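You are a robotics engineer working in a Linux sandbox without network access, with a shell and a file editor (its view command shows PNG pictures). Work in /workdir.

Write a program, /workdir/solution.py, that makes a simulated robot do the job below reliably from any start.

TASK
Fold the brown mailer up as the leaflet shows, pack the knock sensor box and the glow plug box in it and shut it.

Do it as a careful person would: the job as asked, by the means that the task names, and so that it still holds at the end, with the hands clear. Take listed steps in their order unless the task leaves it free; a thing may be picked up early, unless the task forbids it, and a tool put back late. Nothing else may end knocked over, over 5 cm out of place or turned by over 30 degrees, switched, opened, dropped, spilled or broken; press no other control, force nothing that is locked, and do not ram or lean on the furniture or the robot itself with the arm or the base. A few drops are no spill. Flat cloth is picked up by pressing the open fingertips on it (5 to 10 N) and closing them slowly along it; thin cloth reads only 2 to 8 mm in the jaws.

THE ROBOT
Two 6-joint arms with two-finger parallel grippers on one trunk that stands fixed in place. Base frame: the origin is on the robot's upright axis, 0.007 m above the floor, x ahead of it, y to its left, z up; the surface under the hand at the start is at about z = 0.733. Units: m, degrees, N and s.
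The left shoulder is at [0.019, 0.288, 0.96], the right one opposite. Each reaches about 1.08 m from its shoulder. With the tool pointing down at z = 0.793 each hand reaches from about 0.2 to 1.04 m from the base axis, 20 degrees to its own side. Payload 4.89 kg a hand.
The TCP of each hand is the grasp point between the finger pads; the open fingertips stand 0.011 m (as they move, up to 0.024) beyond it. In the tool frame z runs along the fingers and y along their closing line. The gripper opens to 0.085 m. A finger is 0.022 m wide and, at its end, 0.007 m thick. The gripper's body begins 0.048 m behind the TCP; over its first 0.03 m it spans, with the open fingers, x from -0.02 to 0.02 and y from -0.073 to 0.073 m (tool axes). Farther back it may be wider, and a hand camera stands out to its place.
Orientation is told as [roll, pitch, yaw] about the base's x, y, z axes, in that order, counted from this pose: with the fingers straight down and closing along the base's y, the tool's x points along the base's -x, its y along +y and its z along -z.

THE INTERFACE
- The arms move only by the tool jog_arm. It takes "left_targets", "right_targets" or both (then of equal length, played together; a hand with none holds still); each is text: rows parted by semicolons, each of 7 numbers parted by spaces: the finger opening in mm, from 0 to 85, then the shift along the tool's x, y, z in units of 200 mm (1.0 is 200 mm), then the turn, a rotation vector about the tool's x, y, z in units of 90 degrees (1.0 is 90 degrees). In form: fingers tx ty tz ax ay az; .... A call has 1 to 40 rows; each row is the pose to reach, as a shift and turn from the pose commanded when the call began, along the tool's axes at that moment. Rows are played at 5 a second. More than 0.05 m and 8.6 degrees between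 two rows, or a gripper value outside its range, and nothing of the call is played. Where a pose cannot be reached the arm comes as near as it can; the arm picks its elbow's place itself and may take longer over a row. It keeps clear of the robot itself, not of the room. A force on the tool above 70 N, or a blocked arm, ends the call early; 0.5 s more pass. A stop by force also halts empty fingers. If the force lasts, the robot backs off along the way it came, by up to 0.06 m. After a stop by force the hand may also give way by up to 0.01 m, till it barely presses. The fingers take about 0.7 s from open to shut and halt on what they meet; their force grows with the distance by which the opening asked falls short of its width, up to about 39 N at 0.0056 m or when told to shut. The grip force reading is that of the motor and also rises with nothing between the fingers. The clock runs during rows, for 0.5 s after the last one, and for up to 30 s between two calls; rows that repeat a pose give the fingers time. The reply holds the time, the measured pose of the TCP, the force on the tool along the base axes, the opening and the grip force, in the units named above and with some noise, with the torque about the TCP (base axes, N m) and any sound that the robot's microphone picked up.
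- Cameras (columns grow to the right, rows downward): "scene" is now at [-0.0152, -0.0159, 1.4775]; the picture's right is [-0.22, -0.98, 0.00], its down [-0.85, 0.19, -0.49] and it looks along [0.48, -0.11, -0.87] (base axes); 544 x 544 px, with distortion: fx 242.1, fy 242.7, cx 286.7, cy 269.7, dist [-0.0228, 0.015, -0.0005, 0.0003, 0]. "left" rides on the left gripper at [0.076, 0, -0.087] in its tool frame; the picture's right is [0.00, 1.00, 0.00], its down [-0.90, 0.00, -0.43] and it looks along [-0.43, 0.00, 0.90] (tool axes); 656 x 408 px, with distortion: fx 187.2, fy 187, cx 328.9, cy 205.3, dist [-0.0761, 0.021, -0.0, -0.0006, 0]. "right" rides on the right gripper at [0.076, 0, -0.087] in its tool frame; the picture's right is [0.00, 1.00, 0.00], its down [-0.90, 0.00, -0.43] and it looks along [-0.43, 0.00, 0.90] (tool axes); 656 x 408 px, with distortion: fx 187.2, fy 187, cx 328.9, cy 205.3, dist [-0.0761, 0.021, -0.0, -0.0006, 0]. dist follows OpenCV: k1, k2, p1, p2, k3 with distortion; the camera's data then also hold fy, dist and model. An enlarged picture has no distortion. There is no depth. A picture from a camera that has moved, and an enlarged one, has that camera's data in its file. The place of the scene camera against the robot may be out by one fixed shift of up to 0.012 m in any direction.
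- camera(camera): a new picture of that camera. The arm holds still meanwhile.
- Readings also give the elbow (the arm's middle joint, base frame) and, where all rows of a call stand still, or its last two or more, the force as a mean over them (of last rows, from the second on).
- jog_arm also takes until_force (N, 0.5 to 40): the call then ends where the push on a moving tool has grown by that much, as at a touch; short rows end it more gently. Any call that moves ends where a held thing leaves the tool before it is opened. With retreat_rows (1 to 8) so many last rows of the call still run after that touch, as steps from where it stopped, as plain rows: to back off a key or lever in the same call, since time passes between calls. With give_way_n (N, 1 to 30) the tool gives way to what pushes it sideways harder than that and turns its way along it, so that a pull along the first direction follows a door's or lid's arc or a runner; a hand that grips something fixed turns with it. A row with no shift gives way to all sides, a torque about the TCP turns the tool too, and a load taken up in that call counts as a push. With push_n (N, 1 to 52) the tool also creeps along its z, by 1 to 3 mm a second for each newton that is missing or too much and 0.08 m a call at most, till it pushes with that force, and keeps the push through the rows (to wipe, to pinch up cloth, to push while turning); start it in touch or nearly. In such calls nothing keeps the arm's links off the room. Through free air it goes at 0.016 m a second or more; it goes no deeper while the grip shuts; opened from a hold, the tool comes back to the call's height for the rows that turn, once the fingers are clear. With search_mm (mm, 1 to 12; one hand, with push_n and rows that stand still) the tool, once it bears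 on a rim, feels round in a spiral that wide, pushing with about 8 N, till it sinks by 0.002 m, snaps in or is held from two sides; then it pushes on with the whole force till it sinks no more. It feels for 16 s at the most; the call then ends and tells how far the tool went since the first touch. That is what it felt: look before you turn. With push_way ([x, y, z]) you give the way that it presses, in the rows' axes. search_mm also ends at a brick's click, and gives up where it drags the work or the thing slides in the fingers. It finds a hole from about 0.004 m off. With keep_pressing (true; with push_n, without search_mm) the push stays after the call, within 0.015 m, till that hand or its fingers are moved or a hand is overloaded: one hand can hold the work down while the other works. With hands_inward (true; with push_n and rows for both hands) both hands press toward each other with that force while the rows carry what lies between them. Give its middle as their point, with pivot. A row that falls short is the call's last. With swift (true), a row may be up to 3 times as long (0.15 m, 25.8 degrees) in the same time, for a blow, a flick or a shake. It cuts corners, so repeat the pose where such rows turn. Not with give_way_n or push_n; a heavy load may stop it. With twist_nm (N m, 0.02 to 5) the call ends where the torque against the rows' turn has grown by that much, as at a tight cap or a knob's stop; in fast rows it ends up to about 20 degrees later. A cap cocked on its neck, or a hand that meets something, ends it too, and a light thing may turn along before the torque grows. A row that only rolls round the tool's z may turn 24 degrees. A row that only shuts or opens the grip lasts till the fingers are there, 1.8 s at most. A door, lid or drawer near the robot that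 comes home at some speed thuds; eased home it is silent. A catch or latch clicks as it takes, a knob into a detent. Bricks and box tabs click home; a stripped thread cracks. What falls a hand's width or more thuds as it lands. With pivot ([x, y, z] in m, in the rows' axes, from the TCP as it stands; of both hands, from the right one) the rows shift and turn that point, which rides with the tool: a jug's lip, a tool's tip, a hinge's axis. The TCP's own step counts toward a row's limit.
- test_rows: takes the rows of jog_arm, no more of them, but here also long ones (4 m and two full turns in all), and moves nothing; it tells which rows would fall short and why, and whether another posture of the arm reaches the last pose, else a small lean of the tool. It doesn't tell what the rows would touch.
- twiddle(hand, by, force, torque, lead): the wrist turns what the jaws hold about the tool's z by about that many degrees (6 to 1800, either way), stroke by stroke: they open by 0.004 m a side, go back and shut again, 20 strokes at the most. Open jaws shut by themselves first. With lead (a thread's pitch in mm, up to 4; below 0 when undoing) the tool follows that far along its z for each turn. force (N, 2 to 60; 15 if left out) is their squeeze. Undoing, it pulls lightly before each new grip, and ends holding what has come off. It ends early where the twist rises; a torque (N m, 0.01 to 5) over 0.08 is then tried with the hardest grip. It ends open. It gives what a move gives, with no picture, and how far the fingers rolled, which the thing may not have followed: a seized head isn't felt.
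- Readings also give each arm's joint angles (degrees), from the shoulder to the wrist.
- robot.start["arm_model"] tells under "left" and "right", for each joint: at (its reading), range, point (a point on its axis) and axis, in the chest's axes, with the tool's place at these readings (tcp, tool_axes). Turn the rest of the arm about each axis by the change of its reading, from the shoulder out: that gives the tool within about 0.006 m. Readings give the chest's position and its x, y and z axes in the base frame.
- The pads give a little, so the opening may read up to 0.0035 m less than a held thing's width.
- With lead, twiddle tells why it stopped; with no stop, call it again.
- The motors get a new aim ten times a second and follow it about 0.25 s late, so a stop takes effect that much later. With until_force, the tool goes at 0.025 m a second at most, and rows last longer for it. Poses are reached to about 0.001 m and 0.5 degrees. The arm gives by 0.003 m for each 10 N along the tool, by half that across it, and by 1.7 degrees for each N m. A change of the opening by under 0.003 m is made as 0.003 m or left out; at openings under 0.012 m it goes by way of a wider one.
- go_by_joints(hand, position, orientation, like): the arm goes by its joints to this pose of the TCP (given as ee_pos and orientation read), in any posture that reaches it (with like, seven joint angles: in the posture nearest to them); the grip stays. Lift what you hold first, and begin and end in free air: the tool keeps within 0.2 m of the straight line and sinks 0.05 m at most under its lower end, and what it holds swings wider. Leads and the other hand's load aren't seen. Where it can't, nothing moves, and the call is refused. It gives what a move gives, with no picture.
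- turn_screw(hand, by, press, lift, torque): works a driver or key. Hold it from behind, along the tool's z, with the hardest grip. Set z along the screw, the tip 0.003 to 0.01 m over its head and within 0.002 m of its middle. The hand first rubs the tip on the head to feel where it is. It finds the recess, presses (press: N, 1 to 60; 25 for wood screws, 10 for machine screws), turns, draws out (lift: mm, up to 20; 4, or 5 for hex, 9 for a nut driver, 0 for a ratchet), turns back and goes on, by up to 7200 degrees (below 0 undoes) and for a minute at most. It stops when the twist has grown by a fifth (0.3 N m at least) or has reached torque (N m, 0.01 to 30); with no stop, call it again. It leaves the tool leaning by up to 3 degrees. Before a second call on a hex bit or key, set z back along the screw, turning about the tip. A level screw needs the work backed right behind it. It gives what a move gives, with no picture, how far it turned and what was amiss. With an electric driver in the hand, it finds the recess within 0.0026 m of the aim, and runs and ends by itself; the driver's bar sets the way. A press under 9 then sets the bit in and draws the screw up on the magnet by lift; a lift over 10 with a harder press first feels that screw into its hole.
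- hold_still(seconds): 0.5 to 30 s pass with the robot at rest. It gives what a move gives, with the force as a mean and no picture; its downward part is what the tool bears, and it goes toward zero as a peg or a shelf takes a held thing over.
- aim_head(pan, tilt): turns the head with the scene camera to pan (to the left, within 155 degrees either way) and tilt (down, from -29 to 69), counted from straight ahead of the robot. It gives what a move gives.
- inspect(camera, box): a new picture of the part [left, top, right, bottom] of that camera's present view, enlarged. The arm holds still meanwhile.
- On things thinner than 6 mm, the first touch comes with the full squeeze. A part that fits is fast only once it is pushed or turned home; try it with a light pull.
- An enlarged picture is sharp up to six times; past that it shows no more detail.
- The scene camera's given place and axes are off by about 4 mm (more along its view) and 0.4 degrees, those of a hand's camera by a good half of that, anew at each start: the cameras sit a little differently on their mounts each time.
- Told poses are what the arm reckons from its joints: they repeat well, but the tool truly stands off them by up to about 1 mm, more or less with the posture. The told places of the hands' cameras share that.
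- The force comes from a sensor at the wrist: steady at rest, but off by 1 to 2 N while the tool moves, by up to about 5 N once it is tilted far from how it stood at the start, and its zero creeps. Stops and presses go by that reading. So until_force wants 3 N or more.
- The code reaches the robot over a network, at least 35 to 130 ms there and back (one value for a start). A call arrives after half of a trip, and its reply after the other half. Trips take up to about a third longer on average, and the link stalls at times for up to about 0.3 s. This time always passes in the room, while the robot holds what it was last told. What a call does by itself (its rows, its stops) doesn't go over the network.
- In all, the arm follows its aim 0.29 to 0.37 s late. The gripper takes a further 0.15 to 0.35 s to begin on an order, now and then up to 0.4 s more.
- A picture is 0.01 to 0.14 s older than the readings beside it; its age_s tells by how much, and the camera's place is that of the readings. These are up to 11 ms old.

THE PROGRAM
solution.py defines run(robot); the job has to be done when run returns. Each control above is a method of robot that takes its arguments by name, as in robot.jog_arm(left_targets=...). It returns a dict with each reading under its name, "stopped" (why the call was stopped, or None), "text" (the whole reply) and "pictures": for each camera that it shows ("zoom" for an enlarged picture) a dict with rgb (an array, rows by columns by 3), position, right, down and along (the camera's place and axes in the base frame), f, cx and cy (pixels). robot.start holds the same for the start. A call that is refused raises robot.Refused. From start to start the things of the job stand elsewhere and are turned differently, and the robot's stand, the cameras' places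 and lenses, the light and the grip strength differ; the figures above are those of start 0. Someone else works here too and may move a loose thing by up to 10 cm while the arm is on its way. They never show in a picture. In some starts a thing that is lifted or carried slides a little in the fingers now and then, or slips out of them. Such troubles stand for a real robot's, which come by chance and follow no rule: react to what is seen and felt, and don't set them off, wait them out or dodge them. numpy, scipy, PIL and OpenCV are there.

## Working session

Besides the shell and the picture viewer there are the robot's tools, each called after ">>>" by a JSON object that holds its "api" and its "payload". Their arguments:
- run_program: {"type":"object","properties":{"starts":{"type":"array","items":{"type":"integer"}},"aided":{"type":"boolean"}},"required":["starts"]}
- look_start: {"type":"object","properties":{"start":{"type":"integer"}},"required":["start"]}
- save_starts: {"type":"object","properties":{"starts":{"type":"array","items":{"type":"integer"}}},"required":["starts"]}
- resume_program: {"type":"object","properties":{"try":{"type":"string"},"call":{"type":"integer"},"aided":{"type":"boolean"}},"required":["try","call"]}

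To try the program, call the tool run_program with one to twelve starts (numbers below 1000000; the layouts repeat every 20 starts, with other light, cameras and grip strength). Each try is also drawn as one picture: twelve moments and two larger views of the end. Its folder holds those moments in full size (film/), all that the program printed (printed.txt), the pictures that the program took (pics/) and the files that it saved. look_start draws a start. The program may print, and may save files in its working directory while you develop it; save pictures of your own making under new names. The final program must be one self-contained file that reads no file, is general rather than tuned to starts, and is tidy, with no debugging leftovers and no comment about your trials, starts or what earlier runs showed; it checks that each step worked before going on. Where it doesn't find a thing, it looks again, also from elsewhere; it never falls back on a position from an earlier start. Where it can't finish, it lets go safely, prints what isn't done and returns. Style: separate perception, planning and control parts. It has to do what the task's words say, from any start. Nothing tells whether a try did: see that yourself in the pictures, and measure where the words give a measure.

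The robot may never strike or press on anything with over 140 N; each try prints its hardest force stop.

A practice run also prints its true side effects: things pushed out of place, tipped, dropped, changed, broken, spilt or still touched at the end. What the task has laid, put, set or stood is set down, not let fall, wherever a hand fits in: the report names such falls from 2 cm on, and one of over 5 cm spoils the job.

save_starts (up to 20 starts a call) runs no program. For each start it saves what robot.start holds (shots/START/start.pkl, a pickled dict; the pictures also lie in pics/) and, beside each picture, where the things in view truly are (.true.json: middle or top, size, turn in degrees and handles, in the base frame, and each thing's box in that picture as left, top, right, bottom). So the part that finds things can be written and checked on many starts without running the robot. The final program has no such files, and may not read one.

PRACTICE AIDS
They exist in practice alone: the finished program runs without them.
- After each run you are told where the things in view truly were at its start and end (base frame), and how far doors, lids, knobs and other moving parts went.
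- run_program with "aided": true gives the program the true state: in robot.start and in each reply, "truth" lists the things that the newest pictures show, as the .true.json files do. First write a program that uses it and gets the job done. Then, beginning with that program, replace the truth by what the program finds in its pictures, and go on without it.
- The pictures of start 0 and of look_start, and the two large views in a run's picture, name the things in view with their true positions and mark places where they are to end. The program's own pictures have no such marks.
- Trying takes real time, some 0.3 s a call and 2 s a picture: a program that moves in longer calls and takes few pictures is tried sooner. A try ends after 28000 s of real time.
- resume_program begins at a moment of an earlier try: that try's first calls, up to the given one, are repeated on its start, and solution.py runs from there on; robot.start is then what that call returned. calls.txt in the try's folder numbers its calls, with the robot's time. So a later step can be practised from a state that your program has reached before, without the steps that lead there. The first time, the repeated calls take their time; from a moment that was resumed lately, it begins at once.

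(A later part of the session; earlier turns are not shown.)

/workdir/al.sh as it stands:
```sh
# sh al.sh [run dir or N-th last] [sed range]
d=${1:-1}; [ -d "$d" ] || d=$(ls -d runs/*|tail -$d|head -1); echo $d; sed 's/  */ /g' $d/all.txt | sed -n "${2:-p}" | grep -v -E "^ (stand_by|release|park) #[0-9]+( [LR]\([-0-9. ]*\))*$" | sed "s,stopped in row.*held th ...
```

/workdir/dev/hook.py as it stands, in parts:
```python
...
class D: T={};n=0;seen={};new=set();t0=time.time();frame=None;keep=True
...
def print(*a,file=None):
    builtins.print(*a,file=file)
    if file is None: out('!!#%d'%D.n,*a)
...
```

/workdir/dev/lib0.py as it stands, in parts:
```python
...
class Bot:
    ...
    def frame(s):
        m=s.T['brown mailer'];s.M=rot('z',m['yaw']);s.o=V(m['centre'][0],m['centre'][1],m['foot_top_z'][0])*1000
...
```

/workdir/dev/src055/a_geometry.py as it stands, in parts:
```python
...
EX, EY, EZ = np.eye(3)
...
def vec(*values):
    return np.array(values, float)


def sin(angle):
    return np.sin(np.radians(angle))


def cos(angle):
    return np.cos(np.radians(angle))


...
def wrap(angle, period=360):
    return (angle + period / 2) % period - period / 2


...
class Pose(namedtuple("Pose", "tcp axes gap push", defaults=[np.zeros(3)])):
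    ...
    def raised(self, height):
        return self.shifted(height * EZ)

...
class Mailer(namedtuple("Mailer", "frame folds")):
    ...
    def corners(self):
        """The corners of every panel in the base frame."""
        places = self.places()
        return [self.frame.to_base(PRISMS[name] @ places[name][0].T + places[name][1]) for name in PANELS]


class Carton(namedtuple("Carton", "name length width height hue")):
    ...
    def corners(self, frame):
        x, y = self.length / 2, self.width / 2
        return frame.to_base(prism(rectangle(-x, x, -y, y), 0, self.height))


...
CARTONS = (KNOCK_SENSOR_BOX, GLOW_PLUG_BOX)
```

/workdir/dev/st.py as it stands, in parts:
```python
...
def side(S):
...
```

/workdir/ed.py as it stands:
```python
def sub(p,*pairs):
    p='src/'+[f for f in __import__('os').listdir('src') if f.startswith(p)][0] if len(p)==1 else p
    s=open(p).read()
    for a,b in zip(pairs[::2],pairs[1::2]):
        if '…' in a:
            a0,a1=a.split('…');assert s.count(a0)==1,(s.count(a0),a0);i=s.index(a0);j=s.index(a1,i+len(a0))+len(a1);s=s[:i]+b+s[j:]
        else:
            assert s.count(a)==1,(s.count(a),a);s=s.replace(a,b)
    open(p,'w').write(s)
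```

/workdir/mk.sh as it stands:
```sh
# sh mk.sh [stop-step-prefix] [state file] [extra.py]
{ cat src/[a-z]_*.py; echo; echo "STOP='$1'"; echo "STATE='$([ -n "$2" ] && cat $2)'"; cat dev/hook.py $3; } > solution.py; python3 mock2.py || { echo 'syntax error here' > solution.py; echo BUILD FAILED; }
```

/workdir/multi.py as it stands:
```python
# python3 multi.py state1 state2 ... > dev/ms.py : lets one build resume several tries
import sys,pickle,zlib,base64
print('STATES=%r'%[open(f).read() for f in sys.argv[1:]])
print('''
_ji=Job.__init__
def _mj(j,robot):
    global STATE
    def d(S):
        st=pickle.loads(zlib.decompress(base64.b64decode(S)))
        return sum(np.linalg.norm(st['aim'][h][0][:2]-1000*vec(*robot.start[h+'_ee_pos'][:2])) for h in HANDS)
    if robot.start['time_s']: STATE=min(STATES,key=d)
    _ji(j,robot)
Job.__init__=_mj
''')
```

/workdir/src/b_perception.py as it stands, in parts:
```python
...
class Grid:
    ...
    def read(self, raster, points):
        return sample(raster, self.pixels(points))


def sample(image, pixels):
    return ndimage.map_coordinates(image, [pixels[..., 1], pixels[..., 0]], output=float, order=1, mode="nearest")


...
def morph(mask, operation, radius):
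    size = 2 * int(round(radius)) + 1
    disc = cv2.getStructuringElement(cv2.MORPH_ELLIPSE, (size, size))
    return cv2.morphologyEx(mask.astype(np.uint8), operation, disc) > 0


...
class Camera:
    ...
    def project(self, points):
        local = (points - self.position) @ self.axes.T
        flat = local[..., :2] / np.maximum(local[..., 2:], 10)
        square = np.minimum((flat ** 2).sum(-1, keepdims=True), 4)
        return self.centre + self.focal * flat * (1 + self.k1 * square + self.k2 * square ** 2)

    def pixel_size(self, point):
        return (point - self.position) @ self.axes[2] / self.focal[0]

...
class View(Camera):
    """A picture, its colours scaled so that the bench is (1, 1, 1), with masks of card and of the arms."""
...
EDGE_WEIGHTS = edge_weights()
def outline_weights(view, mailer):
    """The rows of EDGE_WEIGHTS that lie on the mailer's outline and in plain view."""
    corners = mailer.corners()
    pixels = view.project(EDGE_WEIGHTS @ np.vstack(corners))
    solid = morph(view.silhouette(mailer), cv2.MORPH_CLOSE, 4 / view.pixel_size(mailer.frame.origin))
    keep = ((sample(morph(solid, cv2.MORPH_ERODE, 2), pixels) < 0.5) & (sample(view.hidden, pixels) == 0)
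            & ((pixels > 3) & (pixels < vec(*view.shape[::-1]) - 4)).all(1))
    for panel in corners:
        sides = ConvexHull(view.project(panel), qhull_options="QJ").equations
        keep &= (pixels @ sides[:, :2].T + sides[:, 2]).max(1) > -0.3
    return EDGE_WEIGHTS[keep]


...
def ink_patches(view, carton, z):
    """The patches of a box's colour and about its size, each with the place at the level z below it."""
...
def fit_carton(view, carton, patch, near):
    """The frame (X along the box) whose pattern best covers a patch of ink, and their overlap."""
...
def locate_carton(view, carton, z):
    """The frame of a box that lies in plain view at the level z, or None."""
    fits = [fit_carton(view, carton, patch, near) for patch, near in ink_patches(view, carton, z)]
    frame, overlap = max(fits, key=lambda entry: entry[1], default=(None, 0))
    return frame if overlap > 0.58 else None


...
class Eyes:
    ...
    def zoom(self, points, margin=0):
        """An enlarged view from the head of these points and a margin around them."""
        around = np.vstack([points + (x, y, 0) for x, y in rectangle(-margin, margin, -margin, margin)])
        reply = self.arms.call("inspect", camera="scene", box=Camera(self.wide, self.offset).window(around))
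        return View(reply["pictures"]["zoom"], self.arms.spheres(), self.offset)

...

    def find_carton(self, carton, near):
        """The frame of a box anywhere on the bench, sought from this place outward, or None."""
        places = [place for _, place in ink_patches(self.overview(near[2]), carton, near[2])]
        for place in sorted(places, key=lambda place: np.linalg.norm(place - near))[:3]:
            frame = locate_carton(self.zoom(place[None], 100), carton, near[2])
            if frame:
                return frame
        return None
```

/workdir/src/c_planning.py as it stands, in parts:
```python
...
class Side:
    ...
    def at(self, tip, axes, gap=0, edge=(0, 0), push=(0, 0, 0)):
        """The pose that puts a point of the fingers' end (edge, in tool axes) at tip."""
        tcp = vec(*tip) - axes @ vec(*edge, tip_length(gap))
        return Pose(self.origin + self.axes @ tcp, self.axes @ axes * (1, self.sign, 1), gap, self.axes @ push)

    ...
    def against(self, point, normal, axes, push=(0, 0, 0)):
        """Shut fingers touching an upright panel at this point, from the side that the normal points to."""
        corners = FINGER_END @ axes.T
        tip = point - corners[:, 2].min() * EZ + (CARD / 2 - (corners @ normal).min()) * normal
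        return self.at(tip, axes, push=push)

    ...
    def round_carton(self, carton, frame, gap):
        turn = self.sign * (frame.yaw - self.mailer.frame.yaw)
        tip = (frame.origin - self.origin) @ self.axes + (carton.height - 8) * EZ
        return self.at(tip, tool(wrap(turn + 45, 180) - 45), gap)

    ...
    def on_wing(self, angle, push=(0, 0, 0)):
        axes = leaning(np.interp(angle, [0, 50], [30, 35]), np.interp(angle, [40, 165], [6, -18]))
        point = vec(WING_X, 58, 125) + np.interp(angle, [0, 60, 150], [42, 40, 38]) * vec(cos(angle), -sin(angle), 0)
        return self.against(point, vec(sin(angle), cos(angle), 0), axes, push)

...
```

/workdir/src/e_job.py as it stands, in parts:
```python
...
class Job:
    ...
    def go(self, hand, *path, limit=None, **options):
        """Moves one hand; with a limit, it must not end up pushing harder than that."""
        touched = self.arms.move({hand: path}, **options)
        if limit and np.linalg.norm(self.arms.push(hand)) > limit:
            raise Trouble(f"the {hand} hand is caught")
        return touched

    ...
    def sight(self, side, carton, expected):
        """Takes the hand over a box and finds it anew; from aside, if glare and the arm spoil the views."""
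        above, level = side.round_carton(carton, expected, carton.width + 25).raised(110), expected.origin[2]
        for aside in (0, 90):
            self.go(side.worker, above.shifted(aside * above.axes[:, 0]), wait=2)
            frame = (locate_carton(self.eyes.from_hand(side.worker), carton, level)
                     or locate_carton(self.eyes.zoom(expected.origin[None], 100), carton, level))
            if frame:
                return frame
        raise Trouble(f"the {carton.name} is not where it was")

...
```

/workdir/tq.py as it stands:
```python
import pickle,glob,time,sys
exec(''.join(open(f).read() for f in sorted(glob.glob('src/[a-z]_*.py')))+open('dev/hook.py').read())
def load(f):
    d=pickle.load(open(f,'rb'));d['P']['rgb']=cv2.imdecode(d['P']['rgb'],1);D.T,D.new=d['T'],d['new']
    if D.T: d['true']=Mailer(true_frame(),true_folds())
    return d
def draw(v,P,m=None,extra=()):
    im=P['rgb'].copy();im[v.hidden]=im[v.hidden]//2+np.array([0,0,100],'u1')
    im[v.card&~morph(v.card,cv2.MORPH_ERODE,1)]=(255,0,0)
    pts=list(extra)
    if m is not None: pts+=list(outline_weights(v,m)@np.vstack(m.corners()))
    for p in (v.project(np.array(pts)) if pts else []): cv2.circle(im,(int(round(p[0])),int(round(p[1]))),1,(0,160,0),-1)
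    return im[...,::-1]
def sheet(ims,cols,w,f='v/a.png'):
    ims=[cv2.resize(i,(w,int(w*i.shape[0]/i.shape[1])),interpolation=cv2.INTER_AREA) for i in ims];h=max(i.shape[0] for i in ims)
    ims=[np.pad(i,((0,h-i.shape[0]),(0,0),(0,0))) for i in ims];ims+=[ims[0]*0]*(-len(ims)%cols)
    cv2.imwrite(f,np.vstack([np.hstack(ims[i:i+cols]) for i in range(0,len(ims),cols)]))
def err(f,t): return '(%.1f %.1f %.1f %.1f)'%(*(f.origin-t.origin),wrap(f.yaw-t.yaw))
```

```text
truly, at the end (base frame, m): brown mailer middle [0.491, -0.04, 0.746], turned -90.0 degrees; knock sensor box middle [0.506, -0.045, 0.756], turned 90.0 degrees; brown mailer inside top [0.495, -0.04, 0.747], turned -90.0 degrees; glow plug box middle [0.467, -0.041, 0.758], turned 91.0 degrees; lift table pump lever middle [0.557, 0.639, 1.021], turned to -0.0 degrees (shut 0.0, open 28.0); caliper pad middle [0.444, -0.512, 0.792], turned -90.0 degrees; caliper pad middle [0.508, -0.511, 0.792], turned 90.0 degrees; pad holder middle [0.476, -0.511, 0.756], turned -90.0 degrees; brown mailer right wall top middle [0.491, -0.125, 0.809], turned to 90.7 degrees (shut 90.0, open 0.0); brown mailer right front ear middle [0.459, -0.125, 0.776], turned to 89.5 degrees (shut 90.0, open 0.0); brown mailer right outer wall middle [0.491, -0.128, 0.778], turned to 89.6 degrees (shut 90.0, open 0.0); brown mailer right inner wall middle [0.491, -0.121, 0.778], turned to 88.6 degrees (shut 90.0, open 0.0); brown mailer right lid wing middle [0.492, -0.112, 0.784], turned to 101.2 degrees (shut 90.0, open 0.0); brown mailer right back ear middle [0.522, -0.125, 0.775], turned to 89.5 degrees (shut 90.0, open 0.0); lift table release valve middle [0.677, 0.677, 0.839], turned to -0.0 degrees (shut 0.0, open 90.0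); brown mailer left wall top middle [0.491, 0.046, 0.809], turned to 90.5 degrees (shut 90.0, open 0.0)
truly, parts that move: brown mailer tuck flap turns from 90 (shut) to 0 (open) degrees: -0 at the start, -0 to 105.7 on the way, 88.4 at the end; brown mailer lid turns from 90 (shut) to 0 (open) degrees: -0 at the start, -75.5 to 91.2 on the way, 91.2 at the end; brown mailer right lid wing turns from 90 (shut) to 0 (open) degrees: 0 at the start, -0.9 to 171.4 on the way, 101.2 at the end; brown mailer left lid wing turns from 90 (shut) to 0 (open) degrees: 0 at the start, -0.4 to 172 on the way, 101.6 at the end; brown mailer back wall turns from 90 (shut) to 0 (open) degrees: -0 at the start, -0 to 123.7 on the way, 91.2 at the end; brown mailer right back ear turns from 90 (shut) to 0 (open) degrees: 0 at the start, -78.8 to 146.1 on the way, 89.5 at the end; brown mailer left front ear turns from 90 (shut) to 0 (open) degrees: -0 at the start, -78.9 to 147.8 on the way, 89.5 at the end; brown mailer left back ear turns from 90 (shut) to 0 (open) degrees: 0 at the start, -78.8 to 147.8 on the way, 89.5 at the end
Trying to pack the glow plug box: the glow plug box is not where it was.
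Trying to pack the glow plug box: the glow plug box is not where it was.
The mailer is folded, packed and shut.

start 86: the program ran to its end; ended at 758 s after 364 calls; force stops 0; side effects: none; picture: runs/056_start86/film.png
truly, at the start (base frame, m): brown mailer middle [0.53, -0.1, 0.745], turned -87.0 degrees; knock sensor box middle [0.659, -0.297, 0.752], turned 53.0 degrees; brown mailer inside top [0.534, -0.099, 0.746], turned -87.0 degrees; glow plug box middle [0.696, 0.119, 0.754], turned 123.0 degrees; caliper pad middle [0.636, -0.546, 0.791], turned 91.0 degrees; caliper pad middle [0.572, -0.547, 0.791], turned -89.0 degrees; brown mailer right inner wall middle [0.54, -0.288, 0.745], turned to 0.0 degrees (shut 90.0, open 0.0); brown mailer left inner wall middle [0.52, 0.089, 0.745], turned to 0.0 degrees (shut 90.0, open 0.0); brown mailer right wall top middle [0.538, -0.254, 0.745], turned to 0.0 degrees (shut 90.0, open 0.0); pad holder middle [0.604, -0.546, 0.755], turned -89.0 degrees; brown mailer left wall top middle [0.522, 0.055, 0.745], turned to 0.0 degrees (shut 90.0, open 0.0); brown mailer left back ear middle [0.611, 0.015, 0.745], turned to 0.0 degrees (shut 90.0, open 0.0); brown mailer left outer wall middle [0.524, 0.02, 0.745], turned to -0.0 degrees (shut 90.0, open 0.0); brown mailer right outer wall middle [0.536, -0.219, 0.745], turned to -0.0 degrees (shut 90.0, open 0.0); brown mailer right back ear middle [0.622, -0.205, 0.745], turned to 0.0 degrees (shut 90.0, open 0.0); brown mailer left lid wing middle [0.699, 0.01, 0.745], turned to 0.0 degrees (shut 90.0, open 0.0)
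truly, at the end (base frame, m): brown mailer middle [0.508, -0.064, 0.745], turned -89.0 degrees; knock sensor box middle [0.524, -0.063, 0.755], turned 91.0 degrees; brown mailer inside top [0.512, -0.064, 0.746], turned -89.0 degrees; glow plug box middle [0.484, -0.062, 0.757], turned 92.0 degrees; lift table pump lever middle [0.666, 0.605, 1.019], turned to -0.0 degrees (shut 0.0, open 28.0); caliper pad middle [0.572, -0.547, 0.791], turned -89.0 degrees; brown mailer right wall top middle [0.509, -0.149, 0.808], turned to 90.7 degrees (shut 90.0, open 0.0); caliper pad middle [0.636, -0.546, 0.791], turned 91.0 degrees; brown mailer right front ear middle [0.477, -0.149, 0.775], turned to 89.5 degrees (shut 90.0, open 0.0); pad holder middle [0.604, -0.546, 0.755], turned -89.0 degrees; brown mailer right outer wall middle [0.509, -0.152, 0.776], turned to 89.6 degrees (shut 90.0, open 0.0); brown mailer right inner wall middle [0.509, -0.145, 0.777], turned to 88.7 degrees (shut 90.0, open 0.0); brown mailer right lid wing middle [0.51, -0.136, 0.783], turned to 101.7 degrees (shut 90.0, open 0.0); brown mailer right back ear middle [0.54, -0.148, 0.774], turned to 89.5 degrees (shut 90.0, open 0.0); brown mailer lid middle [0.508, -0.064, 0.805], turned to 91.2 degrees (shut 90.0, open 0.0)
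truly, parts that move: brown mailer right inner wall turns from 90 (shut) to 0 (open) degrees: 0 at the start, 0 to 135.7 on the way, 88.7 at the end; brown mailer left inner wall turns from 90 (shut) to 0 (open) degrees: 0 at the start, 0 to 135.3 on the way, 89.2 at the end; brown mailer right wall top turns from 90 (shut) to 0 (open) degrees: 0 at the start, -3.4 to 92 on the way, 90.7 at the end; brown mailer left wall top turns from 90 (shut) to 0 (open) degrees: 0 at the start, -3.4 to 91.4 on the way, 90.1 at the end; brown mailer left back ear turns from 90 (shut) to 0 (open) degrees: 0 at the start, -78.8 to 147.8 on the way, 89.5 at the end; brown mailer left outer wall turns from 90 (shut) to 0 (open) degrees: -0 at the start, -0 to 90.4 on the way, 89.6 at the end; brown mailer right outer wall turns from 90 (shut) to 0 (open) degrees: -0 at the start, -0 to 90.5 on the way, 89.6 at the end; brown mailer right back ear turns from 90 (shut) to 0 (open) degrees: 0 at the start, -78.8 to 147 on the way, 89.5 at the end
Trying to pack the knock sensor box: a finger came down on the knock sensor box.
The mailer is folded, packed and shut.

start 87: the program ran to its end; ended at 766 s after 372 calls; force stops 0; side effects: none; picture: runs/056_start87/film.png
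truly, at the start (base frame, m): brown mailer middle [0.728, 0.071, 0.751], turned -37.0 degrees; knock sensor box middle [0.793, -0.299, 0.758], turned -10.0 degrees; brown mailer inside top [0.731, 0.074, 0.752], turned -37.0 degrees; glow plug box middle [0.61, 0.31, 0.76], turned -40.0 degrees; brown mailer left lid wing middle [0.753, 0.271, 0.751], turned to 0.0 degrees (shut 90.0, open 0.0); brown mailer left back ear middle [0.692, 0.207, 0.751], turned to 0.0 degrees (shut 90.0, open 0.0); brown mailer left inner wall middle [0.577, 0.185, 0.751], turned to 0.0 degrees (shut 90.0, open 0.0); caliper pad middle [0.785, -0.444, 0.797], turned -83.0 degrees; brown mailer left wall top middle [0.604, 0.164, 0.751], turned to 0.0 degrees (shut 90.0, open 0.0); brown mailer left outer wall middle [0.632, 0.143, 0.751], turned to -0.0 degrees (shut 90.0, open 0.0); brown mailer lid middle [0.833, 0.211, 0.751], turned to -0.0 degrees (shut 90.0, open 0.0); brown mailer back wall middle [0.781, 0.142, 0.751], turned to -0.0 degrees (shut 90.0, open 0.0); brown mailer tuck flap middle [0.883, 0.277, 0.751], turned to -0.0 degrees (shut 90.0, open 0.0); caliper pad middle [0.849, -0.436, 0.797], turned 97.0 degrees; pad holder middle [0.817, -0.44, 0.761], turned -83.0 degrees; brown mailer left front ear middle [0.588, 0.068, 0.751], turned to -0.0 degrees (shut 90.0, open 0.0)
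truly, at the end (base frame, m): brown mailer middle [0.647, 0.045, 0.751], turned -91.0 degrees; knock sensor box middle [0.662, 0.038, 0.761], turned 89.0 degrees; brown mailer inside top [0.651, 0.045, 0.752], turned -91.0 degrees; glow plug box middle [0.624, 0.042, 0.763], turned -90.0 degrees; brown mailer left wall top middle [0.648, 0.13, 0.814], turned to 91.4 degrees (shut 90.0, open 0.0); brown mailer left front ear middle [0.616, 0.131, 0.781], turned to 89.5 degrees (shut 90.0, open 0.0)
truly, parts that move: brown mailer left lid wing turns from 90 (shut) to 0 (open) degrees: 0 at the start, -0.7 to 172 on the way, 101.6 at the end; brown mailer left back ear turns from 90 (shut) to 0 (open) degrees: 0 at the start, -78.8 to 148 on the way, 89.5 at the end; brown mailer left inner wall turns from 90 (shut) to 0 (open) degrees: 0 at the start, 0 to 134.9 on the way, 88 at the end; brown mailer left wall top turns from 90 (shut) to 0 (open) degrees: 0 at the start, -3.3 to 92.7 on the way, 91.4 at the end; brown mailer left outer wall turns from 90 (shut) to 0 (open) degrees: -0 at the start, -0 to 90.4 on the way, 89.6 at the end; brown mailer lid turns from 90 (shut) to 0 (open) degrees: -0 at the start, -75.2 to 91.2 on the way, 91.2 at the end; brown mailer back wall turns from 90 (shut) to 0 (open) degrees: -0 at the start, -0 to 123.1 on the way, 91.1 at the end; brown mailer tuck flap turns from 90 (shut) to 0 (open) degrees: -0 at the start, -0 to 111.2 on the way, 88.4 at the end
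The mailer is folded, packed and shut.

start 88: the program ran to its end; ended at 795 s after 392 calls; force stops 0; side effects: none; picture: runs/056_start88/film.png
truly, at the start (base frame, m): brown mailer middle [0.509, -0.02, 0.744], turned -66.0 degrees; knock sensor box middle [0.393, -0.31, 0.752], turned 142.0 degrees; brown mailer inside top [0.513, -0.019, 0.746], turned -66.0 degrees; glow plug box middle [0.465, 0.264, 0.753], turned -14.0 degrees; brown mailer right inner wall middle [0.586, -0.193, 0.744], turned to 0.0 degrees (shut 90.0, open 0.0); brown mailer left lid wing middle [0.628, 0.142, 0.744], turned to 0.0 degrees (shut 90.0, open 0.0); brown mailer left back ear middle [0.544, 0.115, 0.744], turned to 0.0 degrees (shut 90.0, open 0.0); brown mailer right wall top middle [0.572, -0.162, 0.744], turned to 0.0 degrees (shut 90.0, open 0.0); brown mailer left wall top middle [0.446, 0.121, 0.744], turned to -0.0 degrees (shut 90.0, open 0.0); brown mailer left inner wall middle [0.432, 0.153, 0.744], turned to -0.0 degrees (shut 90.0, open 0.0); brown mailer left outer wall middle [0.46, 0.089, 0.744], turned to -0.0 degrees (shut 90.0, open 0.0); brown mailer right outer wall middle [0.558, -0.13, 0.744], turned to -0.0 degrees (shut 90.0, open 0.0); brown mailer lid middle [0.668, 0.051, 0.744], turned to 0.0 degrees (shut 90.0, open 0.0); brown mailer back wall middle [0.59, 0.016, 0.744], turned to 0.0 degrees (shut 90.0, open 0.0); brown mailer right front ear middle [0.475, -0.156, 0.744], turned to -0.0 degrees (shut 90.0, open 0.0); leaflet middle [0.801, -0.548, 0.875], turned -96.0 degrees
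truly, at the end (base frame, m): brown mailer middle [0.496, -0.062, 0.744], turned -90.0 degrees; knock sensor box middle [0.509, -0.064, 0.755], turned -90.0 degrees; brown mailer inside top [0.5, -0.062, 0.746], turned -90.0 degrees; glow plug box middle [0.473, -0.064, 0.756], turned -90.0 degrees; lift table pump lever middle [0.647, 0.595, 1.019], turned to -0.0 degrees (shut 0.0, open 28.0); caliper pad middle [0.409, -0.536, 0.79], turned -96.0 degrees; caliper pad middle [0.473, -0.543, 0.79], turned 84.0 degrees; pad holder middle [0.441, -0.54, 0.755], turned -96.0 degrees; brown mailer right wall top middle [0.496, -0.148, 0.807], turned to 90.6 degrees (shut 90.0, open 0.0); brown mailer right front ear middle [0.464, -0.148, 0.775], turned to 89.5 degrees (shut 90.0, open 0.0); brown mailer right outer wall middle [0.496, -0.151, 0.776], turned to 89.6 degrees (shut 90.0, open 0.0); brown mailer right inner wall middle [0.496, -0.144, 0.776], turned to 88.8 degrees (shut 90.0, open 0.0); brown mailer right lid wing middle [0.497, -0.135, 0.783], turned to 101.7 degrees (shut 90.0, open 0.0); brown mailer right back ear middle [0.527, -0.147, 0.774], turned to 89.5 degrees (shut 90.0, open 0.0); brown mailer lid middle [0.496, -0.062, 0.806], turned to 90.7 degrees (shut 90.0, open 0.0)
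truly, parts that move: brown mailer right inner wall turns from 90 (shut) to 0 (open) degrees: 0 at the start, 0 to 137.5 on the way, 88.8 at the end; brown mailer left lid wing turns from 90 (shut) to 0 (open) degrees: 0 at the start, -0.3 to 172 on the way, 101.6 at the end; brown mailer left back ear turns from 90 (shut) to 0 (open) degrees: 0 at the start, -78.8 to 148.2 on the way, 89.5 at the end; brown mailer right wall top turns from 90 (shut) to 0 (open) degrees: 0 at the start, -3.3 to 92 on the way, 90.6 at the end; brown mailer left wall top turns from 90 (shut) to 0 (open) degrees: -0 at the start, -3.2 to 90.6 on the way, 89.3 at the end; brown mailer left inner wall turns from 90 (shut) to 0 (open) degrees: -0 at the start, -0 to 138.5 on the way, 90 at the end; brown mailer left outer wall turns from 90 (shut) to 0 (open) degrees: -0 at the start, -0 to 90.4 on the way, 89.6 at the end; brown mailer right outer wall turns from 90 (shut) to 0 (open) degrees: -0 at the start, -0 to 90.4 on the way, 89.6 at the end
The mailer is folded, packed and shut.

start 71: the program ran to its end; ended at 809 s after 408 calls; force stops 0; side effects: none; picture: runs/056_start71/film.png
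truly, at the start (base frame, m): brown mailer middle [0.409, -0.062, 0.749], turned -123.0 degrees; knock sensor box middle [0.381, -0.402, 0.757], turned -179.0 degrees; brown mailer inside top [0.412, -0.064, 0.751], turned -123.0 degrees; glow plug box middle [0.637, 0.104, 0.758], turned 45.0 degrees; leaflet middle [0.749, -0.565, 0.881], turned -96.0 degrees; brown mailer left inner wall middle [0.512, 0.097, 0.749], turned to 0.0 degrees (shut 90.0, open 0.0); brown mailer tuck flap middle [0.625, -0.202, 0.749], turned to -0.0 degrees (shut 90.0, open 0.0); leaflet middle [0.805, -0.05, 0.881], turned -92.0 degrees; brown mailer left wall top middle [0.493, 0.068, 0.749], turned to 0.0 degrees (shut 90.0, open 0.0); caliper pad middle [0.421, -0.56, 0.795], turned 84.0 degrees; brown mailer right lid wing middle [0.501, -0.241, 0.749], turned to 0.0 degrees (shut 90.0, open 0.0); brown mailer left back ear middle [0.541, -0.017, 0.749], turned to 0.0 degrees (shut 90.0, open 0.0); brown mailer left outer wall middle [0.474, 0.039, 0.749], turned to -0.0 degrees (shut 90.0, open 0.0); brown mailer lid middle [0.555, -0.157, 0.749], turned to -0.0 degrees (shut 90.0, open 0.0); brown mailer left lid wing middle [0.61, -0.073, 0.749], turned to 0.0 degrees (shut 90.0, open 0.0); pad holder middle [0.389, -0.557, 0.76], turned -96.0 degrees
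truly, at the end (base frame, m): brown mailer middle [0.466, -0.044, 0.749], turned -90.0 degrees; brown mailer inside top [0.47, -0.044, 0.751], turned -90.0 degrees; glow plug box middle [0.443, -0.045, 0.761], turned 90.0 degrees; lift table pump lever middle [0.594, 0.578, 1.024], turned to -0.0 degrees (shut 0.0, open 28.0); caliper pad middle [0.421, -0.56, 0.795], turned 84.0 degrees; caliper pad middle [0.357, -0.554, 0.795], turned -96.0 degrees; pad holder middle [0.389, -0.557, 0.76], turned -96.0 degrees; brown mailer right wall top middle [0.466, -0.129, 0.812], turned to 90.7 degrees (shut 90.0, open 0.0); brown mailer right outer wall middle [0.466, -0.133, 0.781], turned to 89.6 degrees (shut 90.0, open 0.0); brown mailer right front ear middle [0.434, -0.129, 0.78], turned to 89.5 degrees (shut 90.0, open 0.0); brown mailer right inner wall middle [0.466, -0.126, 0.781], turned to 88.7 degrees (shut 90.0, open 0.0); brown mailer right lid wing middle [0.467, -0.117, 0.788], turned to 101.6 degrees (shut 90.0, open 0.0); brown mailer right back ear middle [0.497, -0.129, 0.779], turned to 89.5 degrees (shut 90.0, open 0.0); lift table release valve middle [0.717, 0.603, 0.843], turned to -0.0 degrees (shut 0.0, open 90.0); leaflet middle [0.749, -0.565, 0.881], turned -96.0 degrees; brown mailer lid middle [0.467, -0.044, 0.811], turned to 90.9 degrees (shut 90.0, open 0.0)
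truly, parts that move: brown mailer left inner wall turns from 90 (shut) to 0 (open) degrees: 0 at the start, 0 to 135.5 on the way, 89.2 at the end; brown mailer tuck flap turns from 90 (shut) to 0 (open) degrees: -0 at the start, -0.1 to 108.6 on the way, 88.7 at the end; brown mailer left wall top turns from 90 (shut) to 0 (open) degrees: 0 at the start, -3.2 to 91.4 on the way, 90.1 at the end; brown mailer right lid wing turns from 90 (shut) to 0 (open) degrees: 0 at the start, -1 to 172 on the way, 101.6 at the end; brown mailer left back ear turns from 90 (shut) to 0 (open) degrees: 0 at the start, -78.8 to 147.8 on the way, 89.5 at the end; brown mailer left outer wall turns from 90 (shut) to 0 (open) degrees: -0 at the start, -0 to 90.4 on the way, 89.6 at the end; brown mailer lid turns from 90 (shut) to 0 (open) degrees: -0 at the start, -75.9 to 90.9 on the way, 90.9 at the end; brown mailer left lid wing turns from 90 (shut) to 0 (open) degrees: 0 at the start, 0 to 172 on the way, 101.5 at the end
The mailer is folded, packed and shut.
```

```bash
cd /workdir && cp -r src dev/src056; for d in runs/056_*; do echo -n "${d##*t}:$(grep -c "touch #" $d/all.txt)/$(grep -c "click" $d/all.txt) "; done; echo; sh al.sh runs/056_start85 '/> pack the glow/,/> fold the right wing/p' | cut -c1-150; grep -h -B8 -A8 '!!.*Trying' runs/056_start86/all.txt | cut -c1-140
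```

```text
71:12/2 80:12/2 81:12/2 82:12/2 83:12/2 84:12/2 85:12/2 86:12/2 87:12/2 88:12/2 
runs/056_start85
> pack the glow plug box
 look #309 q0.88 (0.7 0.0 0.1|0.4) fw 98/89
 carton #311 head ([-0.1, 0.9], 1)
 sight #312 L(-303 0 123.2)g49.1
 carton #313 hand ([-270.1, -414.1], -36)
 sight #314 L(-488 459 122.8)g49.1
 carton #315 hand None
 carton #316 head None
 sight #317 L(-573 432 123.9)g49.1 y=-40
 carton #318 hand None
 carton #319 head None
!!#319 Trying to pack the glow plug box: the glow plug box is not where it was.
 let_go #320 L(-573 432 199.5)
 look #322 q0.87 (0.6 0.1 0.1|0.4) fw 97/89
 look #323 q0.88 (0.6 0.1 0.1|0.4) fw 97/89
 carton #325 head ([0.7, 0.9], 1)
 sight #326 L(-303 -2 121.6)g49.1
 carton #327 hand ([-270.2, -412.6], -26)
 sight #328 L(-487 458 122.7)g49.1
 carton #329 hand None
 carton #330 head None
 sight #331 L(-565 417 123.6)g49.1
 carton #332 hand None
 carton #333 head None
!!#333 Trying to pack the glow plug box: the glow plug box is not where it was.
 let_go #334 L(-566 417 199.4)
 look #336 q0.88 (0.6 0.1 0.1|0.4) fw 96/89
 look #337 q0.88 (0.6 0.1 0.1|0.4) fw 96/89
 carton #339 head ([0.1, 0.9], 1)
 sight #340 L(-303 -1 124.4)g49.1
 carton #341 hand None
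 carton #342 head ([0.1, 0.5], 1)
 pick #343 L(-302 -1 33.1)g49.1
 pick #344 L(-302 0 13.3)g48.9
 pick #345 L(-302 -0 10.5)g23.9
 carry #346 L(-302 -1 38.1)g23.9
 carry #347 L(-224 -0 42.2)g23.9
 carry #348 L(-224 -25 42.0)g23.9
 carry #349 L(-151 -25 99.6)g23.9
 carry #350 L(1 -24 100.6)g23.9
 carry #351 L(1 -24 51.7)g23.9
 set_down #352 L(1 -23 26.4)g23.9
 set_down #353 L(1 -24 137.1)g29.3
 look #356 q0.88 (0.4 -0.2 0.1|0.3) fw 96/89
#308 pack glow plug box t649 q0.88 (0.4 -0.2 0.1|0.3) fw 96/89
> fold the right wing in
  look #238 q0.98 (-0.7 0.6 0.2|-0.1) fw 100/89
  carton #240 head ([0.7, -0.3], 1)
  sight #241 R(234 150 119.8)
  carton #242 hand None
  carton #243 head ([0.8, -0.3], 0)
  pick #244 R(234 149 29.7)
   >> #245 ['stopped in row 4 (right hand): the force on the tool changed by as much as was asked; the commanded ']
  pick #245 R(235 150 17.9)
!!#245 Trying to pack the knock sensor box: a finger came down on the knock sensor box.
  let_go #246 R(234 150 93.2)
  stand_by #247 R(259 -21 190.9)
  look #248 q0.98 (-0.7 0.8 0.2|-0.2) fw 99/89
  look #249 q0.98 (-0.7 0.8 0.2|-0.1) fw 99/89
  carton #251 head ([0.8, -0.7], -1)
  sight #252 R(256 209 119.3)
  carton #253 hand None
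  carton #254 head ([0.8, -0.6], 0)
```

```bash
cd /workdir && cat > /tmp/t3.py <<'EOF'
import sys,re;sys.path.insert(0,'.')
from tq import *
from multiprocessing import Pool
def work(a):
    run,n,cam=a
    d=load('%s/p%03d.pkl'%(run,n))
    st=pickle.loads(zlib.decompress(base64.b64decode(open(sorted(glob.glob(run+'/state*'))[2]).read())))
    v=View(d['P'],d['sph'],st['off'] if cam=='head' else 0);z=d['true'].frame.origin[2];R=[]
    for c in CARTONS:
        for p,near in ink_patches(v,c,z):
            fr,o=fit_carton(v,c,p,near);t=D.T[c.name]
            R.append((run[5:],n,cam,c.name[:4],round(o,2),round(float(np.linalg.norm(fr.origin[:2]-1000*vec(*t['centre'][:2]))),1),round(wrap(fr.yaw-t['yaw'],180)),tuple(fr.origin[:2].round().tolist())))
    return R
A=[(run,int(n),cam) for run in sorted(glob.glob('runs/05[56]_*')) for n,cam in re.findall(r'carton #(\d+) (\w+)',open(run+'/all.txt').read())]
with Pool(8) as p: R=sum(p.map(work,A),[])
for cam in('head','hand'):
    good=[r[4] for r in R if r[2]==cam and r[5]<5 and abs(r[6])<5];print(cam,len(good),np.percentile(good,[0,2,10,50]).tolist())
    for r in sorted([r for r in R if r[2]==cam and not(r[5]<5 and abs(r[6])<5)],key=lambda r:-r[4])[:10]: print('  ',r)
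d=load('runs/056_start85/p313.pkl');sheet([d['P']['rgb'][...,::-1]],1,800)
EOF
nproc; timeout 560 python3 /tmp/t3.py
```

```text
2
head 273 [0.44, 0.69, 0.752, 0.84]
   ('056_start80', 21, 'head', 'glow', np.float64(0.94), 5.0, 0, (634.0, 208.0))
   ('055_start78', 19, 'head', 'glow', np.float64(0.91), 774.2, -19, (942.0, -427.0))
   ('055_start78', 47, 'head', 'glow', np.float64(0.91), 774.3, -19, (942.0, -427.0))
   ('056_start81', 247, 'head', 'glow', np.float64(0.84), 709.8, 39, (845.0, -385.0))
   ('055_start78', 113, 'head', 'glow', np.float64(0.81), 774.9, -20, (942.0, -427.0))
   ('056_start81', 119, 'head', 'glow', np.float64(0.81), 701.0, 52, (846.0, -376.0))
   ('056_start87', 254, 'head', 'knoc', np.float64(0.81), 5.4, 0, (797.0, -302.0))
   ('055_start78', 256, 'head', 'glow', np.float64(0.77), 669.0, 87, (939.0, -311.0))
   ('056_start85', 294, 'head', 'knoc', np.float64(0.77), 5.3, 0, (361.0, -323.0))
   ('055_start78', 256, 'head', 'glow', np.float64(0.76), 829.3, 87, (974.0, -473.0))
hand 22 [0.23, 0.2384, 0.336, 0.73]
   ('055_start79', 288, 'hand', 'knoc', np.float64(0.87), 52.0, -13, (500.0, -137.0))
   ('055_start79', 268, 'hand', 'glow', np.float64(0.81), 915.0, 48, (988.0, -597.0))
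   ('055_start75', 26, 'hand', 'knoc', np.float64(0.8), 5.3, 1, (397.0, -231.0))
   ('055_start70', 261, 'hand', 'knoc', np.float64(0.69), 48.9, 6, (511.0, -184.0))
   ('056_start86', 273, 'hand', 'knoc', np.float64(0.69), 49.7, 89, (477.0, -49.0))
   ('056_start85', 327, 'hand', 'glow', np.float64(0.65), 493.4, -26, (951.0, 446.0))
   ('055_start78', 255, 'hand', 'glow', np.float64(0.63), 588.6, -44, (937.0, -220.0))
   ('056_start85', 313, 'hand', 'glow', np.float64(0.61), 493.6, -36, (951.0, 447.0))
   ('055_start73', 245, 'hand', 'glow', np.float64(0.58), 685.7, -5, (964.0, -487.0))
   ('056_start71', 317, 'hand', 'knoc', np.float64(0.58), 17.7, 0, (481.0, -61.0))
```

View /workdir/v/a.png

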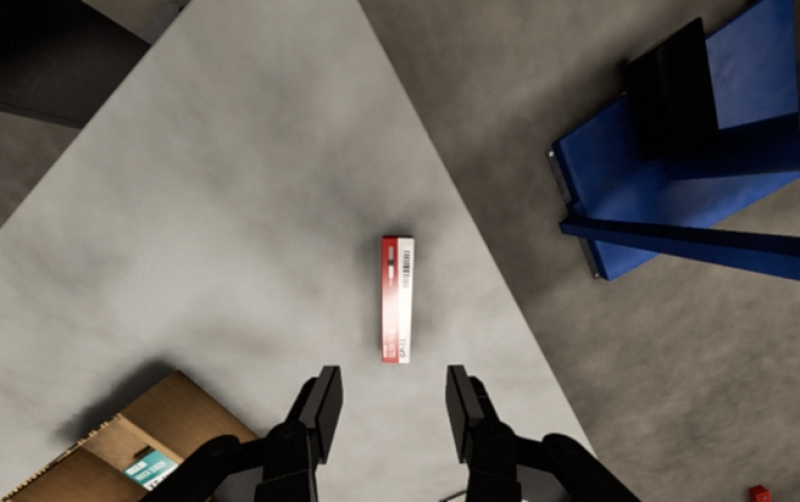

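```bash
cd /workdir && python3 - <<'EOF'
from ed import sub
sub('b', '''def locate_carton(view, carton, z):…    return frame if overlap > 0.58 else None
''', '''def locate_carton(view, carton, near):
    """The frame of a box that lies in plain view near this place, or None."""
    fits = [fit_carton(view, carton, patch, place) for patch, place in ink_patches(view, carton, near[2])
            if np.linalg.norm(place - near) < 125]
    whole = [(frame, overlap) for frame, overlap in fits if view.shows(carton.corners(frame)).all()]
    frame, overlap = max(whole, key=lambda entry: entry[1], default=(None, 0))
    return frame if overlap > 0.58 else None
''', '''    def pixel_size(self, point):''', '''    def shows(self, points):
        pixels = self.project(points)
        return ((pixels > 3) & (pixels < vec(*self.shape[::-1]) - 4)).all(-1)

    def pixel_size(self, point):''',
'''    pixels = view.project(EDGE_WEIGHTS @ np.vstack(corners))
''', '''    points = EDGE_WEIGHTS @ np.vstack(corners)
    pixels = view.project(points)
''',
'''    keep = ((sample(morph(solid, cv2.MORPH_ERODE, 2), pixels) < 0.5) & (sample(view.hidden, pixels) == 0)
            & ((pixels > 3) & (pixels < vec(*view.shape[::-1]) - 4)).all(1))
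''', '''    keep = (sample(morph(solid, cv2.MORPH_ERODE, 2), pixels) < 0.5) & (sample(view.hidden, pixels) == 0) & view.shows(points)
''',
'''locate_carton(self.zoom(place[None], 100), carton, near[2])''', '''locate_carton(self.zoom(place[None], 100), carton, place)''')
sub('e', '''        above, level = side.round_carton(carton, expected, carton.width + 25).raised(110), expected.origin[2]''',
'''        above, near = side.round_carton(carton, expected, carton.width + 25).raised(110), expected.origin''',
'''carton, level)
                     or locate_carton(self.eyes.zoom(expected.origin[None], 100), carton, level))''', '''carton, near)
                     or locate_carton(self.eyes.zoom(near[None], 100), carton, near))''')
sub('/tmp/t3.py', '''            R.append(''', '''            if v.shows(c.corners(fr)).all(): R.append(''')
EOF
timeout 560 python3 /tmp/t3.py
```

```text
head 273 [0.44, 0.69, 0.752, 0.84]
   ('056_start80', 21, 'head', 'glow', np.float64(0.94), 5.0, 0, (634.0, 208.0))
   ('056_start87', 254, 'head', 'knoc', np.float64(0.81), 5.4, 0, (797.0, -302.0))
   ('056_start85', 294, 'head', 'knoc', np.float64(0.77), 5.3, 0, (361.0, -323.0))
   ('056_start87', 251, 'head', 'knoc', np.float64(0.73), 5.0, 0, (797.0, -302.0))
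   ('056_start80', 295, 'head', 'glow', np.float64(0.72), 10.0, 0, (622.0, 200.0))
   ('056_start84', 101, 'head', 'glow', np.float64(0.62), 19.1, 0, (523.0, 239.0))
   ('056_start80', 81, 'head', 'glow', np.float64(0.61), 13.6, 1, (619.0, 198.0))
   ('056_start84', 35, 'head', 'glow', np.float64(0.6), 22.9, 0, (519.0, 239.0))
   ('056_start80', 147, 'head', 'glow', np.float64(0.54), 17.0, 0, (616.0, 196.0))
   ('056_start80', 64, 'head', 'glow', np.float64(0.51), 24.6, 0, (610.0, 191.0))
hand 22 [0.23, 0.2384, 0.336, 0.73]
   ('055_start75', 26, 'hand', 'knoc', np.float64(0.8), 5.3, 1, (397.0, -231.0))
   ('056_start81', 249, 'hand', 'glow', np.float64(0.43), 630.8, -12, (817.0, -311.0))
   ('056_start86', 253, 'hand', 'glow', np.float64(0.42), 563.1, -68, (1003.0, -352.0))
   ('056_start87', 25, 'hand', 'glow', np.float64(0.39), 18.1, 3, (595.0, 319.0))
   ('056_start71', 317, 'hand', 'glow', np.float64(0.37), 29.9, 1, (658.0, 158.0))
   ('055_start74', 323, 'hand', 'knoc', np.float64(0.35), 7.3, 7, (510.0, -40.0))
   ('055_start74', 38, 'hand', 'glow', np.float64(0.34), 29.8, 2, (373.0, 286.0))
   ('055_start75', 270, 'hand', 'knoc', np.float64(0.32), 5.5, -1, (402.0, -269.0))
   ('056_start71', 130, 'hand', 'glow', np.float64(0.32), 35.9, 0, (660.0, 121.0))
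   ('055_start72', 300, 'hand', 'knoc', np.float64(0.3), 46.8, -89, (550.0, -85.0))
```

```bash
cd /workdir && grep -l "has moved" runs/04[7-9]*/all.txt runs/05*/all.txt; for f in $(grep -l "slipped" runs/04[7-9]*/all.txt runs/05*/all.txt); do echo $f; grep -B4 "slipped" $f | grep -E "carry|pick" | cut -c1-90; done; grep -h "carry #" runs/05[256]*/all.txt | grep -o "g[0-9.]*" | sort | uniq -c | tr '\n' ' '
```

```text
runs/047_start30/all.txt
  pick #243 R(301 -48 3.8)g44.8
  carry #244 R(300 -49 31.6)g44.8
  carry #246 R(225 -49 41.2)g42.2
runs/047_start47/all.txt
  pick #29 L(-239 119 10.7)g23.6
  carry #30 L(-238 120 37.9)g23.6
  carry #32 L(-290 174 42.5)g21.2 R(139 -218 190.0)
runs/049_start44/all.txt
  pick #232 R(282 12 4.8)g44.4
  carry #233 R(282 12 32.1)g44.4
  carry #235 R(225 12 41.8)g41.6
runs/056_start80/all.txt
  pick #27 R(141 266 11.1)
  pick #28 R(141 267 5.5)g44.5
  carry #30 R(142 266 32.3)g42.2
runs/056_start84/all.txt
  pick #261 L(-345 36 9.3)g23.5
  carry #262 L(-344 36 37.2)g23.5
  carry #264 L(-225 37 41.5)g20.8
      6 g20.7       1 g20.8       6 g23.4      47 g23.5      31 g23.6      22 g23.7      26 g23.8      36 g23.9      14 g24.0       2 g24.1       1 g42.2      12 g44.3      31 g44.4      28 g44.5       6 g44.6      11 g44.7      84 g44.8      40 g44.9       4 g45.1       4 g45.3 
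```

```bash
cd /workdir && grep -c click runs/052_start55/all.txt; for d in runs/056_*; do grep -E "fold_wing|rest" $d/all.txt | sed -n '/fold_wing/,$p' | head -14 | grep -oE " (rw|lw|l|bw)=-?[0-9]+" | tr -d '\n'; echo; done; sh al.sh runs/056_start81 '/> fold the right wing/,$p' | cut -c1-130; ls runs/056_start81 runs/056_start87 | grep state | tr '\n' ' '
```

```text
2
 rw=27 rw=77 rw=126 rw=172 rw=102 lw=27 lw=77 lw=126 lw=172 lw=102
 rw=21 rw=73 l=-6 rw=126 rw=172 rw=102 lw=26 lw=78 lw=131 lw=172 l=-6 lw=102
 rw=25 rw=76 rw=127 rw=172 rw=102 lw=24 lw=76 lw=131 lw=172 lw=102
 rw=27 rw=77 rw=126 rw=172 rw=102 lw=25 lw=77 lw=127 lw=172 lw=102
 rw=26 rw=75 rw=126 rw=172 rw=102 lw=26 lw=76 lw=125 lw=172 lw=102
 rw=25 rw=74 rw=125 rw=172 rw=102 lw=28 lw=78 lw=127 lw=171 lw=101
 rw=28 rw=77 rw=125 rw=171 rw=101 lw=26 lw=77 lw=127 lw=172 lw=102
 rw=25 rw=78 rw=128 rw=172 rw=102 lw=26 lw=75 lw=127 lw=172 lw=102
 rw=26 rw=75 rw=126 l=-7 rw=172 rw=102 lw=24 lw=76 lw=128 lw=172 lw=102
 rw=24 rw=76 rw=126 rw=172 rw=102 lw=26 lw=76 lw=125 lw=172 lw=102
runs/056_start81
> fold the right wing in
 hold #285 R(95 -35 135.9)
 look #286 q0.83 (0.1 -0.0 0.2|-0.2)
 press #287 R(95 -35 77.3)
 press #288 R(95 -35 65.2)F(-1 2 16)
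 press #289 R(95 -35 65.0)F(-1 4 24)
 look #290 q0.81 (0.3 0.2 0.2|-0.2)
 hold_tuck #291 L(-29 139 163.0)
 hold_tuck #292 L(-29 124 178.5)g2.9F(2 1 3) t=46
 hold_tuck #293 L(-30 59 204.5)g2.9F(1 2 9) bw=91 l=-3 t=3
 hold_tuck #294 L(-29 59 204.5)g2.9F(1 1 13)
 fold_wing #297 R(113 85 130.7)F(0 -0 2)
 fold_wing #298 R(121 51 130.5)F(0 2 3) rw=25 x=479
 fold_wing #299 R(94 22 129.8)F(2 1 3) rw=76
 fold_wing #300 R(62 22 131.7)F(3 -0 2) rw=127
 fold_wing #301 L(-29 60 204.4)g3.2F(1 4 12) R(42 42 131.6)F(4 -3 3) rw=172
 rest #302
 fold_wing #303 R(168 22 158.8)F(0 -0 2) rw=102
 look #305 q0.94 (0.7 -0.2 0.2|-0.4)
#284 fold right wing in t591 =102 q0.94 (0.7 -0.2 0.2|-0.4)
> fold the left wing in
 release #306F(2 -0 0) l=-16 t=18
 look #308 q0.88 (0.4 -0.1 0.2|-0.3)
 hold #309 L(-94 -34 135.3)F(2 -1 -0)
 look #310 q0.86 (0.4 -0.1 0.2|-0.4)
 press #311 L(-94 -34 76.4)F(2 -1 -0)
 press #312 L(-94 -34 65.6)F(3 0 16)
 press #313 L(-94 -34 65.3)F(3 2 25)
 look #314 q0.86 (0.6 -0.2 0.2|-0.3)
 hold_tuck #315 R(31 92 186.0)F(0 -0 2)
 hold_tuck #316 R(31 75 199.8)g2.9F(-0 1 5) l=-12
 hold_tuck #317 R(31 57 201.9)g2.9F(-1 1 8) l=-2 t=2
 hold_tuck #318 R(31 57 201.9)g2.9F(-1 1 18)
 release #319 L(-114 -93 168.0)F(2 -1 0)
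 fold_wing #321 L(-111 86 130.5)
 fold_wing #322 L(-119 52 130.2)F(1 2 -1) lw=24
 fold_wing #323 L(-94 22 130.0) lw=76
 fold_wing #324 L(-61 23 130.4) lw=131
 fold_wing #325 L(-41 41 132.8)F(-1 -6 1) R(30 58 202.0)g2.9F(0 4 17) lw=172 t=3 x=481
 rest #326
 fold_wing #327 L(-166 22 157.7)F(2 0 0) R(31 57 201.9)g2.9F(1 1 17) lw=102
 look #329 q0.98 (0.4 -0.1 0.2|-0.2)
#305 fold left wing in t643 =102 q0.98 (0.4 -0.1 0.2|-0.2)
> fold the tuck
 hold #330 L(-93 -33 134.5)F(2 -1 0)
 press #331 L(-93 -34 76.0)F(2 -1 0)
 press #332 L(-93 -34 65.7)F(3 0 18)
 press #333 L(-93 -34 65.5)F(2 -0 26)
 look #334 q0.98 (0.6 -0.3 0.2|-0.1)
 fold_tuck #335 R(31 127 145.3)g2.9F(3 2 5) bw=89 l=-54 t=105
 rest #336
 fold_tuck #337 R(31 35 189.1)g2.9F(1 2 5) bw=90 l=-2 t=60
 fold_tuck #338F(2 2 2) l=-15
 look #340 q0.99 (0.7 -0.5 0.2|-0.3)
#329 fold tuck t668 =-15,59 q0.99 (0.7 -0.5 0.2|-0.3)
> shut the lid
 release #341 L(-113 -91 167.5)F(2 -1 -0)
 hold #343 R(96 -35 134.6)
 look #344 q1.00 (0.9 -0.3 0.2|-0.4)
 press #345 R(96 -36 75.1)
 press #346 R(96 -37 64.9)F(-1 5 18)
 press #347 L(-259 -21 189.9) R(96 -37 64.7)F(1 2 24)
 look #348 q0.98 (0.6 -0.1 0.2|-0.5)
 shut_lid #349 L(2 140 145.4)
 shut_lid #350 L(1 -13 95.1)F(-1 1 2) l=67
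 rest #351
 shut_lid #352 L(1 25 181.6) l=35
 shut_lid #353 L(1 -17 150.5)F(-1 2 0)
 shut_lid #354 L(1 -24 123.8) l=43
 shut_lid #355 L(0 -16 108.2)g49.9F(1 -3 2) l=53 t=105
 shut_lid #356 L(0 -26 84.5)g49.6F(2 -3 2) l=70
 shut_lid #357 L(0 -45 94.3) t=102
 shut_lid #358 L(-0 -56 70.9)F(0 -0 2) l=85 t=94
 shut_lid #359 L(-0 -56 63.5) l=91 t=88
 rest #360
 shut_lid #361 L(1 -57 165.5)
 shut_lid #364 L(-189 1 131.1)F(2 -0 0)
 look #367 q1.00 (0.8 -0.0 0.2|-0.3) rw 90/102 lw 90/102
#340 shut lid t735 q1.00 (0.8 -0.0 0.2|-0.3) rw 90/102 lw 90/102
!!#367 The mailer is folded, packed and shut.
state001 state011 state016 state024 state037 state043 state059 state066 state085 state122 state136 state145 state162 state171 state179 state186 state203 state218 state225 state242 state264 state284 state305 state329 state340 state001 state011 state016 state052 state065 state071 state086 state093 state112 state130 state144 state153 state169 state178 state186 state193 state209 state224 state231 state246 state268 state288 state309 state333 state344 
```

```bash
cd /workdir && python3 - <<'EOF'
from ed import sub
sub('e', '''        self.go(hand, *map(on_wing, range(140, 171, 10)), on_wing(172, 4 * EY))''', '''        self.go(hand, *map(on_wing, (140, 150, 157, 163)))''',
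 '''{f"{hand} wing": 100}''', '''{f"{hand} wing": 94}''')
sub('c', '''    def on_wing(self, angle, push=(0, 0, 0)):''', '''    def on_wing(self, angle):''',
'''vec(sin(angle), cos(angle), 0), axes, push)''', '''vec(sin(angle), cos(angle), 0), axes)''',
'''    def against(self, point, normal, axes, push=(0, 0, 0)):''', '''    def against(self, point, normal, axes):''',
'''        return self.at(tip, axes, push=push)''', '''        return self.at(tip, axes)''')
sub('b','overlap > 0.58','overlap > 0.64')
EOF
python3 multi.py runs/056_start81/state284 runs/056_start87/state288 > dev/ms.py; sh mk.sh "" "" dev/ms.py
```

```text
The mailer is folded, packed and shut.
mock 597
```

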